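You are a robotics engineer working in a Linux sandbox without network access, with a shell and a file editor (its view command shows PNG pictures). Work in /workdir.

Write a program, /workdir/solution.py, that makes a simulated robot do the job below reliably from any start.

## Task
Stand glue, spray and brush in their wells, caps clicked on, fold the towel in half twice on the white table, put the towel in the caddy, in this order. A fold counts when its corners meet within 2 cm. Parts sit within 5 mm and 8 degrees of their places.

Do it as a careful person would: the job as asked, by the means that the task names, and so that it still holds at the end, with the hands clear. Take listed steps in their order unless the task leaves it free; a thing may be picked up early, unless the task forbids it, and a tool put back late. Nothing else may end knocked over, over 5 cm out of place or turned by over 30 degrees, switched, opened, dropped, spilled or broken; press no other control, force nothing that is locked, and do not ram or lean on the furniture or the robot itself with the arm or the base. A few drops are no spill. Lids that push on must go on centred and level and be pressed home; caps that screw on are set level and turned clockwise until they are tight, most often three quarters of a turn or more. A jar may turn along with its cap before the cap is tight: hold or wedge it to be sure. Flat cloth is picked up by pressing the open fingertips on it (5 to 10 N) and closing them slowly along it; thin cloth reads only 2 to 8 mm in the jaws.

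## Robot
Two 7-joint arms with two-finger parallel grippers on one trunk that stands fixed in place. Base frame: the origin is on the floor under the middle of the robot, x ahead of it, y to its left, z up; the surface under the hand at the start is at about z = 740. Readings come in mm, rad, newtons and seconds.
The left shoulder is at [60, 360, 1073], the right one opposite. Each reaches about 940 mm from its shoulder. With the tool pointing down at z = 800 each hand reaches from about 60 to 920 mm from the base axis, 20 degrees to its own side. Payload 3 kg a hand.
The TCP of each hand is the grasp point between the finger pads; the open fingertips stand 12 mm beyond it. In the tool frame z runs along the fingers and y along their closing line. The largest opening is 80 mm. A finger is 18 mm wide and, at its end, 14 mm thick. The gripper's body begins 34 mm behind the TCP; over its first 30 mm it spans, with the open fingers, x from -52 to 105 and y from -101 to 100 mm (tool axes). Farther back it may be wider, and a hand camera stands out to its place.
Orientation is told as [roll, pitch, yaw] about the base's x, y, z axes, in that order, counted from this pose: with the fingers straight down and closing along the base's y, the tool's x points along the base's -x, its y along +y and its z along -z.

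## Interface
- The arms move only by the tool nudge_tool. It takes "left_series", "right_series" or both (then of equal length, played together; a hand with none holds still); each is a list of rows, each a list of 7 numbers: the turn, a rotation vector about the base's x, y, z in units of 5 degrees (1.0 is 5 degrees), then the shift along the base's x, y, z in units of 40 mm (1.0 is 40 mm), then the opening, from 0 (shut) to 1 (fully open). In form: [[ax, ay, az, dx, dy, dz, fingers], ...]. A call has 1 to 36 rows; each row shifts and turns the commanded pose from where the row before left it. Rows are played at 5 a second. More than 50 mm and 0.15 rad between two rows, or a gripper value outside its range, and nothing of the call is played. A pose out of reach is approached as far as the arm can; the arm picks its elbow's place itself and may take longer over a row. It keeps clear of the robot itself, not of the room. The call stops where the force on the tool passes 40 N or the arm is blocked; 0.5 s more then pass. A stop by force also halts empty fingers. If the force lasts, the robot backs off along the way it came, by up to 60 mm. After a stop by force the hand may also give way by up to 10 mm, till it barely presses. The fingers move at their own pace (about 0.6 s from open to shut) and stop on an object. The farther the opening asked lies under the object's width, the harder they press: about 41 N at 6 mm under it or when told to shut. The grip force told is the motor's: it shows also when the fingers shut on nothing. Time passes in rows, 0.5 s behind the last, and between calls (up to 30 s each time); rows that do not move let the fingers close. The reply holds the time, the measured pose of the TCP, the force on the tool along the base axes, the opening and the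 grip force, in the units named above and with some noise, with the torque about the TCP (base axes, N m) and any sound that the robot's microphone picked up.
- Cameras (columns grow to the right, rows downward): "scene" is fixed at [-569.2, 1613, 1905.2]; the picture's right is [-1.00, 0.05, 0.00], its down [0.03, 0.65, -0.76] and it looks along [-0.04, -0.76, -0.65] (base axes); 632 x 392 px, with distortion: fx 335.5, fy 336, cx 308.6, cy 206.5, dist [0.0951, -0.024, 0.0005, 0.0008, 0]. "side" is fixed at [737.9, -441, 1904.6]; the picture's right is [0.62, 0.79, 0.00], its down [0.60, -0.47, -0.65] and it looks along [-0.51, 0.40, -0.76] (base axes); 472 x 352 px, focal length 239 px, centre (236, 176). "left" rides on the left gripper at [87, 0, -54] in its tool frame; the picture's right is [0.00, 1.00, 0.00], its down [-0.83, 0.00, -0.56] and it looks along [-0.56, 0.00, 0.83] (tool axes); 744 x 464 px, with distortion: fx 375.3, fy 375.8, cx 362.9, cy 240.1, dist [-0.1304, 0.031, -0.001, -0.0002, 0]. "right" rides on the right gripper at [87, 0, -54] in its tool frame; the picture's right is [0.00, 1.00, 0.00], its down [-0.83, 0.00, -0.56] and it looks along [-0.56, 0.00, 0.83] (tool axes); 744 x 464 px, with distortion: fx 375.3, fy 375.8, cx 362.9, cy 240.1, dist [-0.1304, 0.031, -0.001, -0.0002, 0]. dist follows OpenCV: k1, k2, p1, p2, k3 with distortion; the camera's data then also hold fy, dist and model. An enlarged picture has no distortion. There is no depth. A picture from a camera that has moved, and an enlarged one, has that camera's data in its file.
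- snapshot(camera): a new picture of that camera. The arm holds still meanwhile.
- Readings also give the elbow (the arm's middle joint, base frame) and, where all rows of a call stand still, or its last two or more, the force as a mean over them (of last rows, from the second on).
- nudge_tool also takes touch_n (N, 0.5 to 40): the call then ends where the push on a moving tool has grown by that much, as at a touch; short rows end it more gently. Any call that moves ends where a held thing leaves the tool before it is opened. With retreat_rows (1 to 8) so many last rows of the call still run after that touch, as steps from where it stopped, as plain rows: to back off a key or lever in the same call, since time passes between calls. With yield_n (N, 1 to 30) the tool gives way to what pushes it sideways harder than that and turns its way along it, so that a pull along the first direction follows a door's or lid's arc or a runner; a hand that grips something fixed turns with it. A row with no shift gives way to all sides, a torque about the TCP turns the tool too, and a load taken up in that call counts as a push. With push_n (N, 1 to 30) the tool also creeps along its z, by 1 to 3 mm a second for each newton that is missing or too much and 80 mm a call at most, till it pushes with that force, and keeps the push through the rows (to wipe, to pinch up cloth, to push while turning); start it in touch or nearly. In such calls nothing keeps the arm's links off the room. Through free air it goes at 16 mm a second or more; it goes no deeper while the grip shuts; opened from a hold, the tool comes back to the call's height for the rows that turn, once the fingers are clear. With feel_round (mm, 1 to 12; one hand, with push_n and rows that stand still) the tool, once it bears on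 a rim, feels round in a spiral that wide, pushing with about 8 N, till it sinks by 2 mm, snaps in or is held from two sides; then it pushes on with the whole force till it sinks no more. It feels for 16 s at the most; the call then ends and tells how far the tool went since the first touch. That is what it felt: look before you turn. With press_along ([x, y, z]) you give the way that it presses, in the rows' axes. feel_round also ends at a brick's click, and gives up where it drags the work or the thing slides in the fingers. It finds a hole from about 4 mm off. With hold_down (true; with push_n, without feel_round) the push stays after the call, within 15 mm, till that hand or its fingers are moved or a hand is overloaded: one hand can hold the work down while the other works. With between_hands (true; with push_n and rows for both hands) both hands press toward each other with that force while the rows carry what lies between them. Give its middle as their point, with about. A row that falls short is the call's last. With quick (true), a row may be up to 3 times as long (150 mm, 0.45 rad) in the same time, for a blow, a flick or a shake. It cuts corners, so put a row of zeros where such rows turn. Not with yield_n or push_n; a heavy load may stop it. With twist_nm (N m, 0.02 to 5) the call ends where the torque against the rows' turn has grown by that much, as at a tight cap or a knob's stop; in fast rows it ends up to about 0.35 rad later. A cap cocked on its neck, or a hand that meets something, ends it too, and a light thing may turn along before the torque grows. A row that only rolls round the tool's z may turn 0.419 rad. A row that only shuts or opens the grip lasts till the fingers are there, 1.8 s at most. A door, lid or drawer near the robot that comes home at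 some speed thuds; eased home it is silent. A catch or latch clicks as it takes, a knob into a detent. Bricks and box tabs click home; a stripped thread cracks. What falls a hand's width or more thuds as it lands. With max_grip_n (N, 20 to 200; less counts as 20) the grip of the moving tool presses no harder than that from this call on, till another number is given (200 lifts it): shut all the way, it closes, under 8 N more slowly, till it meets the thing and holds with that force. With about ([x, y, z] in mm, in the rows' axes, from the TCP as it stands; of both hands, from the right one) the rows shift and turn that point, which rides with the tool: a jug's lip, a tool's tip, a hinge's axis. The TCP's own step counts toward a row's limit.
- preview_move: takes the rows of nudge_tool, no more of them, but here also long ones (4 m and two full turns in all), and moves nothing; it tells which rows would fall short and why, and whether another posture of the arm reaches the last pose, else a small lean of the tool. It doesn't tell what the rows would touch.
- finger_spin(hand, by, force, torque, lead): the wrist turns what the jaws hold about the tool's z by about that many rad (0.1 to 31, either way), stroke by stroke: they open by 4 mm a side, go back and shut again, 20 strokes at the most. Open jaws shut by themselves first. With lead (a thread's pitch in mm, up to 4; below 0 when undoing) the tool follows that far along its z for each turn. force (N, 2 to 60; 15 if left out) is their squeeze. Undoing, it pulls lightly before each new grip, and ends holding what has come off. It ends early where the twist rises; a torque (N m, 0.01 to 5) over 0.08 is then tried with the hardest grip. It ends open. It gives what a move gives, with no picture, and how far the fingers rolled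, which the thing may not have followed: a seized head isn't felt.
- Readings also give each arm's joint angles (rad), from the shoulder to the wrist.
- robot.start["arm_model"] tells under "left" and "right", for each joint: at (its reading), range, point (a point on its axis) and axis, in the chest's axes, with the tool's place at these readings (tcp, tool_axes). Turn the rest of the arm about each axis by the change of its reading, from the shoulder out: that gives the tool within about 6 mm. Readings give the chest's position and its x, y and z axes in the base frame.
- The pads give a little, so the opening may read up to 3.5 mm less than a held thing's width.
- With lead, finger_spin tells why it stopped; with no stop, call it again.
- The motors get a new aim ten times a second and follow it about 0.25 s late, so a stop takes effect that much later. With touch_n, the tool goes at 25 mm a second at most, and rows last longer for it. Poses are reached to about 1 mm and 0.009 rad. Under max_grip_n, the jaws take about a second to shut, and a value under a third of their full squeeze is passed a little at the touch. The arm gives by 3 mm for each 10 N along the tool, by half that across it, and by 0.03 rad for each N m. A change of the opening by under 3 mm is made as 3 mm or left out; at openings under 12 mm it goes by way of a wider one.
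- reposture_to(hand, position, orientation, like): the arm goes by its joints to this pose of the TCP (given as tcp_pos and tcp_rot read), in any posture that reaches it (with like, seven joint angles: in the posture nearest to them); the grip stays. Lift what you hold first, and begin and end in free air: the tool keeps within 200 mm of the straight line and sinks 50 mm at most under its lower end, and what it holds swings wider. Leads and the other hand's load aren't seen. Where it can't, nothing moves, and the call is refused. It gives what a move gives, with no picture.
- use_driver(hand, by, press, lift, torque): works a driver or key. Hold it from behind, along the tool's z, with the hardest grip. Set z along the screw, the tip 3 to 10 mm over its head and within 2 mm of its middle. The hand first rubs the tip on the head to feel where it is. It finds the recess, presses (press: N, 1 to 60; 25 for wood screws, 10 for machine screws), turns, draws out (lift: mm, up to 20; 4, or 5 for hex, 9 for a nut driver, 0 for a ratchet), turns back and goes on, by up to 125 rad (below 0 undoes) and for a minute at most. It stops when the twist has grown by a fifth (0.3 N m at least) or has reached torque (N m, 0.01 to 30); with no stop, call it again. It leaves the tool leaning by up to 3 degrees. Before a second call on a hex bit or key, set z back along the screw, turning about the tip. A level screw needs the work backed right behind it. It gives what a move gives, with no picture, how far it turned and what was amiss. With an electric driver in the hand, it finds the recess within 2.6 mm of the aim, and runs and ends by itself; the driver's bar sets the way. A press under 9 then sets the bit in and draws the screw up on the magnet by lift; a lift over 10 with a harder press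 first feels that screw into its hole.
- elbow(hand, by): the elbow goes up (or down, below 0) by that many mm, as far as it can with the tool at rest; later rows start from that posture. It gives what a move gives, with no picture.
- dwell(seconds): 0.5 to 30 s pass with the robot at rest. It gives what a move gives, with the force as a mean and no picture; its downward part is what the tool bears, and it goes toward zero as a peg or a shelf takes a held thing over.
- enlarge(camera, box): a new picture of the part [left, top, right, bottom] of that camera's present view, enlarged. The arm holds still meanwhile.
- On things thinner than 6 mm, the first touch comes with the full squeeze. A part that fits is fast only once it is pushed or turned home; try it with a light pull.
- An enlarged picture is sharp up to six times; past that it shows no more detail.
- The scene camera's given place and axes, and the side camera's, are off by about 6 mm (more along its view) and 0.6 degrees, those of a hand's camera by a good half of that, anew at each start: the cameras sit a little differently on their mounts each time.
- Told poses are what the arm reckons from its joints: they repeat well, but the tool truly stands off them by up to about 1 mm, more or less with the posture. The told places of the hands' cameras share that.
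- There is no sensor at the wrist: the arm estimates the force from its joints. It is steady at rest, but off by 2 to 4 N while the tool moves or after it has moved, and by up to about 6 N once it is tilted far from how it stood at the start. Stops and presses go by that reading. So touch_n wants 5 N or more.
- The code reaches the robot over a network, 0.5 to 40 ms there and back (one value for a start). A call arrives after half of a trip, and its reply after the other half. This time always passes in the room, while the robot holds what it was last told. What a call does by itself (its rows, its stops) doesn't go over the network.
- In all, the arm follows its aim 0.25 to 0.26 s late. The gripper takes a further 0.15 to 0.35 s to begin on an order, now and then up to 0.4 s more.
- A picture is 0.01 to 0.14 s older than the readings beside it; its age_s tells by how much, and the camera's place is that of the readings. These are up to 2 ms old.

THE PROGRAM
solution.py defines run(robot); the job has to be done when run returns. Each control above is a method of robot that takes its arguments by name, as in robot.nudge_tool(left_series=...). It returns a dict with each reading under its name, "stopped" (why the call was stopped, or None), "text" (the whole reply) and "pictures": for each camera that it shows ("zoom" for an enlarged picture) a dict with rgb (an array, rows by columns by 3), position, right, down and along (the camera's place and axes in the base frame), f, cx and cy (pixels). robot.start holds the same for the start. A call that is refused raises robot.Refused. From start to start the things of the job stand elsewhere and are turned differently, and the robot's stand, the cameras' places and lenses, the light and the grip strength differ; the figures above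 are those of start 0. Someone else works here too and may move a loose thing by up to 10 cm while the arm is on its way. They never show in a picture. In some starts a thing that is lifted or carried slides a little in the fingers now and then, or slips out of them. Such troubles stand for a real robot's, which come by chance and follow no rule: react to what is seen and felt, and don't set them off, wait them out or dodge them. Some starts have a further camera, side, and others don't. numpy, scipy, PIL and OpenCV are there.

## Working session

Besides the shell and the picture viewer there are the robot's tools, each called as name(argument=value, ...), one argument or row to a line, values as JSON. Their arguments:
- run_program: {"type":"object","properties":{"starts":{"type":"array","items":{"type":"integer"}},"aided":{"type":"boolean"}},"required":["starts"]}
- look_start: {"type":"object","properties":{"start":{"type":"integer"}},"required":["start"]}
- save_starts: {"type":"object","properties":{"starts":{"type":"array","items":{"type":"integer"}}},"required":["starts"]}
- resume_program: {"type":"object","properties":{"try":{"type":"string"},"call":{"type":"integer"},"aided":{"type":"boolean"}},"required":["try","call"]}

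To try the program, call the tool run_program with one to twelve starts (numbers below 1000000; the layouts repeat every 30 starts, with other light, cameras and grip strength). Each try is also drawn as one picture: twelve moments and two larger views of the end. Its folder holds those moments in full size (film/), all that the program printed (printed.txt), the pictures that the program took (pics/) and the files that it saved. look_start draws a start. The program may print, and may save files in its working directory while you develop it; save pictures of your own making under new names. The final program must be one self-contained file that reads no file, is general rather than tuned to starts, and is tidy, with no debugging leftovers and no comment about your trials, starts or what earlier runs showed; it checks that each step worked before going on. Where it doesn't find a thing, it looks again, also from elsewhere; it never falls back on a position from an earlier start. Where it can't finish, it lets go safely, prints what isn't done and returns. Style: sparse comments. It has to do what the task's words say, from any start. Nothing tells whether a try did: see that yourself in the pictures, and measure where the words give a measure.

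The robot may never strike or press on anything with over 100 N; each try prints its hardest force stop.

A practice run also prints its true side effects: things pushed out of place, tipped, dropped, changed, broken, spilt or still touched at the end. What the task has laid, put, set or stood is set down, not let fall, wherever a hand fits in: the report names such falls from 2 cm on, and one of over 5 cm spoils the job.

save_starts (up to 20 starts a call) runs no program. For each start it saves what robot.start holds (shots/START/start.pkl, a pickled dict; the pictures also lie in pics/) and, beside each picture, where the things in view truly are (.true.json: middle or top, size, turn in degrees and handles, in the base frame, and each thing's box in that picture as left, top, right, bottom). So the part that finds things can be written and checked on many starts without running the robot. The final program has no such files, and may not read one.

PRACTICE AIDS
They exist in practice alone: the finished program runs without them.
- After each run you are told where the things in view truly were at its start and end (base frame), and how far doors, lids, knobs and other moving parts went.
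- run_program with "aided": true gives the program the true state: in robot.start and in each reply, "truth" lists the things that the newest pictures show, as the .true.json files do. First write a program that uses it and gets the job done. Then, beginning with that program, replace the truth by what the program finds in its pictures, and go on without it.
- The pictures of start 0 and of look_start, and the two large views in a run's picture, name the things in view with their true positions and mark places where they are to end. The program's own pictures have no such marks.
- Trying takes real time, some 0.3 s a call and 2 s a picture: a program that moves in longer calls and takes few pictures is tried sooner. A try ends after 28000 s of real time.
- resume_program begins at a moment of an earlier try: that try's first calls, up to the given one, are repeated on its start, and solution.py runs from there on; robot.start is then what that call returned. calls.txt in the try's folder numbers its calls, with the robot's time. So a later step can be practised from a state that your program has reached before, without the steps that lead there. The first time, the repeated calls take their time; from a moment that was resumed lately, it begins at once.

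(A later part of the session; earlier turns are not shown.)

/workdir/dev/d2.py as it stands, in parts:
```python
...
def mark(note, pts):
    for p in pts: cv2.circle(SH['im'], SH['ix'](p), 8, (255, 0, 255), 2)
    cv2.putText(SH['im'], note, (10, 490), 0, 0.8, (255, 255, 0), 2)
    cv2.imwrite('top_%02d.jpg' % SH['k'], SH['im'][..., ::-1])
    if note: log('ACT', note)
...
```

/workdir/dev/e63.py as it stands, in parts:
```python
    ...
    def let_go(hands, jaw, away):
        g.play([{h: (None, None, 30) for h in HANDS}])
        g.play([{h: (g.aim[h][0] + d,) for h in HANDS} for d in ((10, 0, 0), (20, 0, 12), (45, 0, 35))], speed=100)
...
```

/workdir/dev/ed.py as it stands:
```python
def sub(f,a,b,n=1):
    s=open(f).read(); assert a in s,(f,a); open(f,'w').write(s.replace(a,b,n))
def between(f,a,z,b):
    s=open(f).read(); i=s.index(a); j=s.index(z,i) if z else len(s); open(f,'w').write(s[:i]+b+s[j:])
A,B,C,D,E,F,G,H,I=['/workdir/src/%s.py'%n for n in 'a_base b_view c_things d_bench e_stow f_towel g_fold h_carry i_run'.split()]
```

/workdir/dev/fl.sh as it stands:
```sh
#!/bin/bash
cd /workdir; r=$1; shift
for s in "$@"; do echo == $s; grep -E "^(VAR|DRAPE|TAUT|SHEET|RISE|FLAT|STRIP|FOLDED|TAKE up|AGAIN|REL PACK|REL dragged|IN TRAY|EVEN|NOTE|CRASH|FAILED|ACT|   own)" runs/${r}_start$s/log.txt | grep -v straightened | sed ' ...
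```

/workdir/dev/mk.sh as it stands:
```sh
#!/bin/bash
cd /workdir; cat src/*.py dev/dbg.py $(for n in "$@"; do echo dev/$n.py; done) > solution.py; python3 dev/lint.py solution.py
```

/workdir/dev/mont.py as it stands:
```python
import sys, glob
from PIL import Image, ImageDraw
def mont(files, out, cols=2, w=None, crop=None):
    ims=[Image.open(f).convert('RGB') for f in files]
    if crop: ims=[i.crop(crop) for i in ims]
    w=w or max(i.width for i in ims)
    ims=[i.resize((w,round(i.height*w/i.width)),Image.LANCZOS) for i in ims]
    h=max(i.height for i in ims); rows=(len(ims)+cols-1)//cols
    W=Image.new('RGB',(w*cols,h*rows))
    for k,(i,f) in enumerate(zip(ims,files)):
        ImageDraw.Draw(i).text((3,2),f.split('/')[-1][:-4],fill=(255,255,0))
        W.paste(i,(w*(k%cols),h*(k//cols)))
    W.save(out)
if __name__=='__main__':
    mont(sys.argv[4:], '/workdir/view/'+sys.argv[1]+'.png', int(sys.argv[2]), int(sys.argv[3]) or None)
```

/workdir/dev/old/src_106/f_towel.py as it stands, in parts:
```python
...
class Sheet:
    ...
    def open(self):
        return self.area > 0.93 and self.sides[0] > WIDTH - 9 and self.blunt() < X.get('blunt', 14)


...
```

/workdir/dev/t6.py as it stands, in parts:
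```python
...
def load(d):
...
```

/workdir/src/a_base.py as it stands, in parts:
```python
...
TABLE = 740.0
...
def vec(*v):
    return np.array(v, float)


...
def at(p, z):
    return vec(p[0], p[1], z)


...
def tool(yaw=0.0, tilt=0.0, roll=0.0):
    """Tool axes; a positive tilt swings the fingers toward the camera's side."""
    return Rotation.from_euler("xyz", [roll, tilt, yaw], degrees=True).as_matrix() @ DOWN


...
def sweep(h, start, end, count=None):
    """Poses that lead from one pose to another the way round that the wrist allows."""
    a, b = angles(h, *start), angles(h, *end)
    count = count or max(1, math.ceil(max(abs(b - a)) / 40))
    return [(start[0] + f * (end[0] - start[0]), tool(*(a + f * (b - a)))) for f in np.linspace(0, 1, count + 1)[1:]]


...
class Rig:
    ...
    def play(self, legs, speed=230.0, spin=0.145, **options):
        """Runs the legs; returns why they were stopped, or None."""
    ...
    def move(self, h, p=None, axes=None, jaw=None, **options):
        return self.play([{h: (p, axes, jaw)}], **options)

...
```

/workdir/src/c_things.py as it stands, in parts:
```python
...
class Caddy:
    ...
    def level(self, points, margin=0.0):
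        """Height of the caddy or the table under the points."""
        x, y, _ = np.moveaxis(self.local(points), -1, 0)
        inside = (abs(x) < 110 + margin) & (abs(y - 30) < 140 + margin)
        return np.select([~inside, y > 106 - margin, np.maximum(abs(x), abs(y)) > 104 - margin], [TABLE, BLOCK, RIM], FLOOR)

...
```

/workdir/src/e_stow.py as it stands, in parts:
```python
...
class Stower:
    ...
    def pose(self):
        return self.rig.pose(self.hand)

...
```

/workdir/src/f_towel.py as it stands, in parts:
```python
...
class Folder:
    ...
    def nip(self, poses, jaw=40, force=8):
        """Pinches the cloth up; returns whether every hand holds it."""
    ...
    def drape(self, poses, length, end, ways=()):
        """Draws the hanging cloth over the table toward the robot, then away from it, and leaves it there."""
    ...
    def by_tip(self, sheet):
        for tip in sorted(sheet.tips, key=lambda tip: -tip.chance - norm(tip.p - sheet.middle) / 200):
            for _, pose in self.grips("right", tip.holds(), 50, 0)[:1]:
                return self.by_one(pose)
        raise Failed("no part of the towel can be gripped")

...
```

```bash
cd /workdir; bash dev/fl.sh 118 77 68 66 | head -150
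```

```text
== 77
NOTE desync left [ -0.   1. -10.]
NOTE desync left [ 1. -1. 11.]
   | 1 0.18 [103 216] [ 555 -274] [47 11 17 45] z 4 8 22 1
 two 406 plain | 2 0.45 [282 303] [ 586 -295] [ 2 19 245 16] z 17 27 2 1
 two 178 plain | 3 0.42 [232 270] [ 615 -353] [ 60 117 42 6] z 1 34 1 1
 one  plain | 4 0.41 [158 386] [ 684 -294] [ 77 109 40 79] z 1 6 14 50
 one  plain | 5 0.44 [191 402] [ 677 -308] [167 152 2 22] z 2 17 15 1
 two 170 plain | 6 0.45 [201 382] [ 633 -413] [ 27 134 179 21] z 11 1 1 22
 one  plain | 7 0.40 [160 378] [ 661 -327] [111 20 24 132] z 10 1 1 1
 one  plain | 8 0.29 [125 387] [ 653 -332] [ 4 49 22 98] z 3 35 6 1
 two 235 plain | 9 0.43 [189 429] [ 638 -408] [ 25 163 164 18] z 7 20 17 1
 one  plain | 10 0.34 [160 389] [ 680 -329] [148 143 11 7] z 12 1 1 1
 one  plain | 11 0.33 [131 405] [ 673 -358] [ 17 112 29 101] z 1 1 5 4
 one  plain | 12 0.32 [157 377] [ 699 -340] [ 5 143 150 4] z 4 1 7 1
 one  plain | 13 0.36 [158 409] [ 685 -373] [140 16 103 53] z 12 28 2 29
 one  plain | 14 0.21 [128 263] [ 774 -305] [ 1 45 8 119] z 9 5 17 19
 one  plain | 15 0.32 [187 256] [ 778 -308] [ 8 59 46 13] z 19 1 17 1
 one  plain | 16 0.25 [170 191] [ 784 -337] [10 3 25 89] z 5 1 1 1
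 one  plain | 17 0.35 [183 313] [ 719 -261] [ 7 49 35 165] z 1 3 1 12
 two 211 plain | 18 0.99 [315 317] [ 549 -308] [5 3 7 5] z 3 1 5 11
RISE [(-2.3), (0.8)]
FLAT at call 481 814.4
STRIP top-bottom [[0, -3, 2], [-2, -4, 3]]
 fold1   | 19 0.50 [161 320] [ 523 -260] [4 4 5 8] z 4 3 1 1
FOLDED 1 True True
RISE [(0.5), (-0.9)]
TAKE up  [3.0, 4.2] [2, 0]
 fold2   | 20 0.49 [161 317] [ 524 -266] [11 8 5 8] z 5 3 1 1
AGAIN True [161. 317.] [11.  8.  5.  8.]
TAKE up  [3.4, 4.2] [0, 0]
NOTE separate ['left', 'right']
 fold2   | 21 0.49 [162 320] [ 524 -268] [12 14 6 9] z 5 3 1 1
AGAIN True [162. 320.] [12. 14.  6.  9.]
TAKE up  [3.4, 4.2] [-1, -1]
NOTE separate ['left', 'right']
 fold2   | 22 0.47 [163 308] [ 525 -265] [12 14 8 13] z 5 1 2 1
AGAIN True [163. 308.] [12. 14.  8. 13.]
TAKE up  [3.4, 4.6] [0, -1]
NOTE separate ['left', 'right']
 fold2   | 23 0.49 [163 320] [ 525 -266] [10 15 8 12] z 6 1 2 1
AGAIN True [163. 320.] [10. 15.  8. 12.]
TAKE up  [3.4, 4.9] [1, -1]
REL PACKET spread 30 / 31 [[10, 13, 8], [14, 2, 4], [-10, -2, 2], [-12, -8, 4]] [30.0, 29.6]
 fold2   | 24 0.27 [169 174] [ 530 -196] [16 10 13 20] z 7 4 2 4
FOLDED 2 True False
 one  plain | 25 0.46 [158 312] [ 695 -326] [ 9 65 3 2] z 9 6 5 6
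 two 111 plain | 26 0.45 [173 332] [ 586 -336] [66 63 53 8] z 1 2 8 1
 two 240 plain | 27 0.83 [294 316] [ 563 -320] [ 9 6 30 18] z 1 15 8 1
 two 254 plain | 28 0.71 [279 291] [ 568 -321] [ 1 18 19 27] z 1 21 7 19
 two 235 plain | 29 0.78 [274 316] [ 573 -311] [15 2 6 44] z 1 15 4 1
 two 280 edge | 30 0.99 [316 317] [ 578 -292] [ 6 4 19 6] z 3 1 1 1
 smooth   | 31 0.99 [317 317] [ 578 -293] [ 7 5 18 5] z 3 1 1 1
RISE [(-1.0), (2.3)]
FLAT at call 757 1289.3
STRIP top-bottom [[-12, 15, 3], [2, 4, 1]]
 fold1   | 32 0.51 [160 320] [ 526 -263] [5 3 2 5] z 9 6 6 7
FOLDED 1 True True
RISE [(7.1), (2.4)]
TAKE up  [2.7, 3.8] [-1, -1]
 fold2   | 33 0.49 [158 315] [ 528 -264] [5 3 2 5] z 10 6 6 4
AGAIN True [158. 315.] [5. 3. 2. 5.]
TAKE up  [3.0, 4.6] [-1, -1]
 fold2   | 34 0.49 [157 313] [ 529 -265] [2 3 2 5] z 9 6 6 4
AGAIN True [157. 313.] [2. 3. 2. 5.]
TAKE up  [10.6, 4.2] [-1, 0]
 fold2   | 35 0.48 [158 305] [ 531 -269] [2 3 1 6] z 9 6 5 3
AGAIN False [158. 305.] [2. 3. 1. 6.]
   | 36 0.48 [158 305] [ 531 -269] [1 2 2 6] z 9 6 5 3
FOLDED 2 False False
FAILED the towel could not be folded evenly
== 68
NOTE felt 2.7
   | 1 0.19 [117 211] [ 593 -253] [55 12 42 30] z 3 2 12 1
 two 257 plain | 2 0.48 [244 303] [ 646 -298] [108 118 18 15] z 17 1 22 4
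 two 265 plain | 3 0.44 [270 281] [ 627 -317] [ 3 69 121 39] z 24 15 12 7
 two 401 plain | 4 0.57 [307 309] [ 563 -334] [ 4 25 207 14] z 15 15 1 1
 two 260 plain | 5 0.98 [314 318] [ 541 -293] [9 6 2 8] z 10 1 11 8
RISE [(7.1), (3.3)]
 two 281 edge | 6 0.94 [313 316] [ 544 -315] [17 5 15 3] z 5 1 7 1
 smooth smooth   | 7 0.94 [313 316] [ 546 -316] [20 5 12 3] z 5 1 7 1
 two 278 edge | 8 0.88 [287 317] [ 532 -304] [ 3 6 5 15] z 19 9 1 12
 two 283 edge | 9 0.97 [315 317] [ 568 -305] [ 4 17 3 7] z 11 15 1 15
 smooth   | 10 0.98 [315 318] [ 571 -306] [3 8 4 6] z 11 19 1 15
RISE [(9.5), (2.9)]
 two 281 edge | 11 0.99 [317 317] [ 539 -298] [7 1 8 5] z 1 1 9 4
RISE [(-4.0), (6.2)]
FLAT at call 404 603.1
STRIP top-bottom [[-1, 1, 2], [3, 5, 2]]
 fold1   | 12 0.50 [159 318] [ 527 -270] [5 5 4 5] z 7 3 1 5
FOLDED 1 True True
RISE [(2.9), (1.5)]
TAKE up  [2.2, 4.4] [-1, -2]
 fold2   | 13 0.49 [157 317] [ 529 -266] [5 7 5 3] z 6 3 1 6
AGAIN True [157. 317.] [5. 7. 5. 3.]
TAKE up  [3.1, 4.4] [0, -2]
 fold2   | 14 0.49 [162 318] [ 529 -264] [ 9 10 10 9] z 3 1 1 8
AGAIN True [162. 318.] [ 9. 10. 10.  9.]
TAKE up  [3.5, 4.4] [0, -1]
REL PACKET spread 27 / 27 [[11, 9, 2], [9, 2, 6], [-12, -5, 1], [-9, -2, 1]] [29.7, 30.6]
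 fold2   | 15 0.27 [165 172] [ 531 -176] [12 9 10 9] z 2 6 1 1
FOLDED 2 True False
 one  plain | 16 0.44 [194 370] [ 673 -314] [111 26 56 125] z 3 11 1 16
 two 242 plain | 17 0.46 [289 296] [ 614 -249] [ 25 253 0 9] z 8 17 1 15
NOTE separate ['left', 'right']
 two   | 18 0.46 [217 395] [ 614 -247] [ 4 11 205 198] z 9 13 1 15
NOTE lost
 two 458 plain | 19 0.48 [184 372] [ 492 -488] [ 52 44 6 175] z 1 -40 8 13
 one  plain | 20 0.34 [158 367] [ 709 -303] [124 20 59 78] z 4 23 2 20
 one  plain | 21 0.41 [164 377] [ 695 -314] [66 77 80 72] z 8 1 1 1
 one  plain | 22 0.45 [202 353] [ 681 -250] [ 91 173 16 33] z 17 10 1 15
 two 277 edge | 23 0.98 [316 318] [ 541 -310] [ 6 11 10 7] z 3 1 8 8
RISE [(9.1), (-0.7)]
 two 287 edge | 24 0.95 [313 318] [ 543 -305] [ 6 17 9 7] z 10 16 1 5
RISE [(3.8), (0.4)]
FLAT at call 670 1087.9
STRIP top-bottom [[1, -17, 4], [24, -15, 0]]
 fold1   | 25 0.50 [158 329] [ 525 -271] [33 15 4 4] z 3 1 1 7
FOLDED 1 True False
 one  plain | 26 0.40 [174 341] [ 684 -315] [ 44 55 19 153] z 2 1 1 15
 one  plain | 27 0.38 [175 343] [ 660 -255] [ 52 143 25 85] z 2 5 10 8
 two 316 plain | 28 0.63 [273 316] [ 615 -291] [ 8 14 121 28] z 13 16 1 3
 two 223 plain | 29 0.97 [314 316] [ 548 -276] [ 6 19 5 10] z 10 2 12 13
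 smooth   | 30 0.97 [314 316] [ 547 -277] [ 6 19 5 10] z 10 1 12 14
RISE [(7.2), (5.8)]
 two 284 edge | 31 0.87 [286 318] [ 543 -309] [ 7 15 7 7] z 33 4 1 2
 two 279 edge | 32 0.99 [317 317] [ 538 -302] [9 3 7 2] z 7 1 12 12
RISE [(2.8), (4.6)]
FLAT at call 815 1384.8
STRIP top-bottom [[0, 0, 7], [19, 16, 3]]
 fold1   | 33 0.50 [159 321] [ 528 -272] [5 5 4 3] z 10 4 1 3
FOLDED 1 True True
RISE [(6.5), (2.6)]
TAKE up  [4.4, 4.4] [0, -1]
REL PACKET spread 22 / 23 [[4, 7, 1], [8, -15, 6], [-6, 0, 2], [-4, 0, 1]] [29.9, 30.4]
 fold2   | 34 0.26 [163 163] [ 530 -171] [8 4 7 3] z 1 6 2 1
FOLDED 2 True True
EVEN [163.1 163.3] 13 1.9 slack 4.1
RISE [(11.9)]
   | 35 0.26 [163 163] [ 530 -172] [7 3 7 3] z 1 6 2 1
   | 36 0.26 [162 164] [ 425 -193] [3 9 4 6] z 1 6 2 1
REL dragged spread 28 / 29 [[-7, 4, 5], [21, 4, 12], [2, -6, 7], [-2, -4, 5]] [4.0, 80.1]
   | 37 0.26 [165 167] [631 38] [ 9 4 16 7] z 5 12 6 5
IN TRAY [165. 167.] 0.258 [ 9.  4. 16.  7.] 1530.6
== 66
   | 1 0.23 [175 182] [ 487 -242] [55 2 58 17] z 1 20 28 1
 two 265 plain | 2 0.64 [267 302] [ 610 -237] [ 14 5 127 18] z 1 19 1 1
 two 245 plain | 3 0.91 [304 320] [ 560 -291] [47 8 10 3] z 1 1 1 6
 two 285 edge | 4 0.98 [316 316] [ 539 -286] [14 6 9 5] z 1 1 1 11
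RISE [(10.6), (0.0)]
```

```bash
cd /workdir; python3 dev/mont.py out 5 380 $(ls runs/118_start77/top_*.jpg | head -20)
```

```text
(no output)
```

View /workdir/view/out.png

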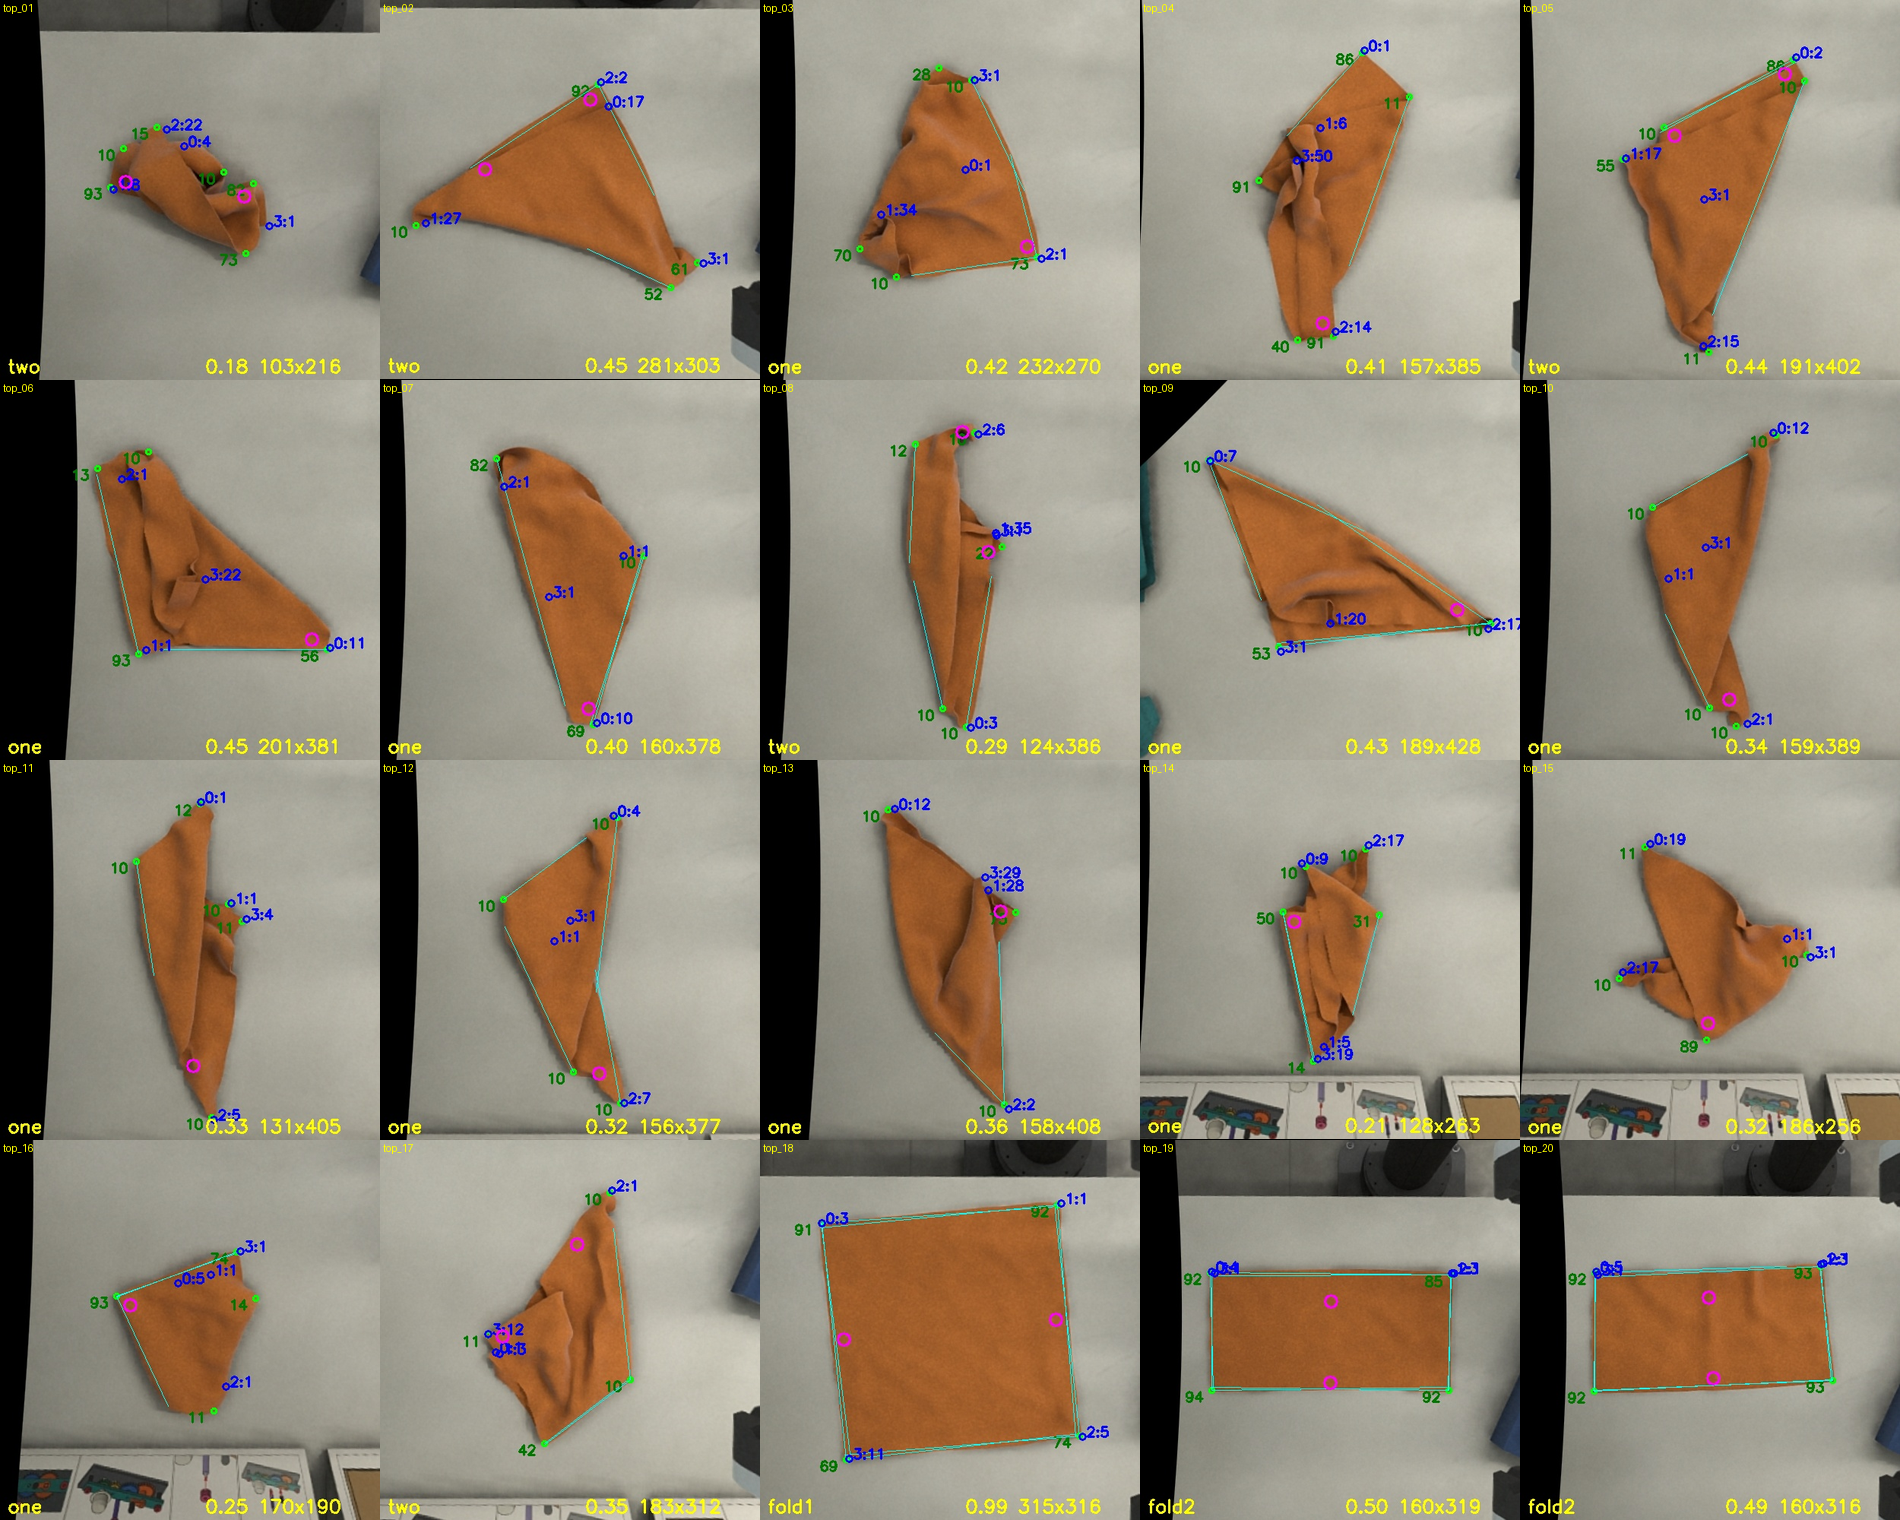

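```bash
cd /workdir; grep -n "def level" -A14 src/c_things.py; grep -n "def measure_table" -A32 src/d_bench.py; grep -h "TABLE\|^BENCH\|near" runs/118_start7[0-7]/log.txt | grep -v "^#" | head
```

```text
42:    def level(self, points, margin=0.0):
43-        """Height of the caddy or the table under the points."""
44-        x, y, _ = np.moveaxis(self.local(points), -1, 0)
45-        inside = (abs(x) < 110 + margin) & (abs(y - 30) < 140 + margin)
46-        return np.select([~inside, y > 106 - margin, np.maximum(abs(x), abs(y)) > 104 - margin], [TABLE, BLOCK, RIM], FLOOR)
47-
48-    def points(self, view):
49-        """The edges that show against their background: of a side that faces the camera, that is its foot."""
50-        points = self.place(self.POINTS)
51-        points[~self.IN_WELL & (np.sum((view.eye - points) * self.normals, 1) > 0), 2] = TABLE
52-        return points
53-
54-    def contrast(self, view, light, gap):
55-        """How well the outer edges show, and how well those of the wells do."""
56-        rise = [view.sample(light, (self.points(view) + d * self.normals)[None], np.nan)[0] for d in (-gap, gap)]
80:    def measure_table(self):
81-        for x, y in ((490, -230), (450, -300), (560, -150)):
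82-            limits = table_limits(self.overlook("right", (x, y), 580, 0))
83-            if limits:
84-                self.near, self.far, self.right = limits
85-                return
86-        raise Failed("the table was not found")
87-
88-    def vantages(self, h, target, wishes):
89-        """Pictures of a place, for each wish (yaw, tilt, distance) from as near that yaw as the arm allows."""
90-        rig, views, used = self.rig, [], []
91-        for yaw, tilt, distance in wishes:
92-            for change in (0, -30, 30, -60, 60, -90, -120, 90):
93-                axes = tool(SIDE[h] * (yaw + change), tilt)
94-                p = target - distance * axes @ vec(-0.45, 0, 0.89) - axes @ LENS
95-                fresh = all(abs(yaw + change - a) > 50 or tilt != b for a, b in used)
96-                if fresh and 300 < norm((p - shoulder(h))[:2]) < 760 and rig.reaches(h, rig.route(h, rig.aim[h], (p, axes), 910)):
97-                    rig.travel(h, p, axes, FULL)
98-                    views.append(rig.look(h))
99-                    used.append((yaw + change, tilt))
100-                    break
101-        return views
102-
103-    def seek_caddy(self, h):
104-        places = [self.caddy.place((0, 30, 0))] if self.caddy else []
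105-        for p in places + [(470, 180), (540, 380), (500, -50), (620, 200), (400, 450), (500, -300)]:
106-            for view in self.vantages(h, at(p, TABLE), [(0, 28, 500)]):
107-                caddy = find_caddy(view, self.caddy if self.done else None)
108-                if caddy:
109-                    self.caddy = caddy
110-                    return
111-        raise Failed("the caddy was not found")
112-
```

```bash
cd /workdir; python3 - <<'EOF'
import json,glob
for d in sorted(glob.glob('shots/*'), key=lambda d:int(d.split('/')[1]))[:30]:
    T={}
    for f in glob.glob(d+'/pics/*scene*.true.json')+glob.glob(d+'/pics/*side*.true.json'):
        j=json.load(open(f)); j=j if isinstance(j,list) else j.get('things',j)
        for t in j: T[t['name']+('T' if 'top' in t else '')]=t
    t=T.get('white tableT'); c=T.get('caddyT')
    if t and c: print(d, 'near',round(t['top'][0]-398),'right',round(t['top'][1]-338),'caddy',[round(v) for v in c['top'][:2]],round(c['yaw']))
EOF
```

```text
shots/0 near 248 right -521 caddy [480, 129] 7
shots/1 near 248 right -571 caddy [461, 220] 127
shots/2 near 248 right -671 caddy [457, 165] -133
shots/3 near 248 right -571 caddy [424, 41] 8
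shots/4 near 248 right -671 caddy [397, 94] -97
shots/5 near 298 right -521 caddy [539, 390] 141
shots/6 near 298 right -621 caddy [548, 102] 84
shots/7 near 248 right -521 caddy [470, 284] 165
shots/8 near 348 right -621 caddy [629, 24] 1
shots/9 near 248 right -521 caddy [477, 267] 85
shots/10 near 248 right -521 caddy [509, 303] 174
shots/11 near 298 right -471 caddy [468, 179] -14
shots/12 near 298 right -621 caddy [471, 236] -128
shots/13 near 248 right -472 caddy [389, 223] -21
shots/14 near 248 right -571 caddy [629, 150] 69
shots/15 near 248 right -671 caddy [503, 101] 13
shots/16 near 248 right -621 caddy [461, 104] -14
shots/17 near 348 right -621 caddy [637, 154] 156
shots/18 near 348 right -671 caddy [609, 52] 75
shots/19 near 248 right -571 caddy [520, 318] 163
shots/20 near 248 right -571 caddy [423, 280] -176
shots/21 near 248 right -571 caddy [451, 188] -127
shots/22 near 248 right -521 caddy [607, 249] 84
shots/23 near 248 right -472 caddy [460, 327] 163
shots/24 near 248 right -621 caddy [461, 90] -20
shots/25 near 248 right -571 caddy [443, 211] -99
shots/26 near 348 right -621 caddy [566, 139] -96
shots/27 near 248 right -671 caddy [630, 152] 104
shots/28 near 298 right -621 caddy [626, 251] 137
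shots/29 near 248 right -671 caddy [517, 195] 155
```

```bash
cd /workdir; cat > /tmp/p.py <<'EOF'
exec(open('/workdir/dev/ed.py').read())
between(F, '    def by_one(self', '    def by_tip(self', '''    def slant(self, end):
        """A lane from near the left hand toward the far right, well clear of the caddy, as a function of length and height."""
        for y in range(-60, -300, -20):
            sine = np.clip((y - self.bench.right - 150) / (end - 350), 0, 0.5)
            origin, way = vec(350, y, 0), vec(math.sqrt(1 - sine ** 2), -sine, 0)
            if self.bench.caddy.level(origin + np.outer(np.linspace(-50, end - 350, 14), way), 115).max() == TABLE:
                break
        return lambda x, z: at(origin + (x - 350) * way, z)

    def by_one(self, pose, **nip):
        """Hangs the towel from one place, which leaves a true corner trailing."""
        rig, end = self.rig, min(self.start + 440, self.bench.far - 85)
        lane = self.slant(end)
        mark('one', [pose[0]])  #D
        if not self.nip({"right": pose}, **nip):
            self.let_go(["right"])
            return False
        rig.move("right", at(pose[0], 900))
        rig.play([{"right": pose} for pose in sweep("right", rig.aim["right"], (lane(480, 1100), tool(90)))])
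        self.drape(lambda x, z: {"right": (lane(x, z), tool(90))}, 380, end)
        self.place, self.laid = lane(end - 210, 0), True
        return True

''')
EOF
python3 /tmp/p.py; bash dev/mk.sh d2 full cap
```

```text
NO ATTR held setter 1018
```

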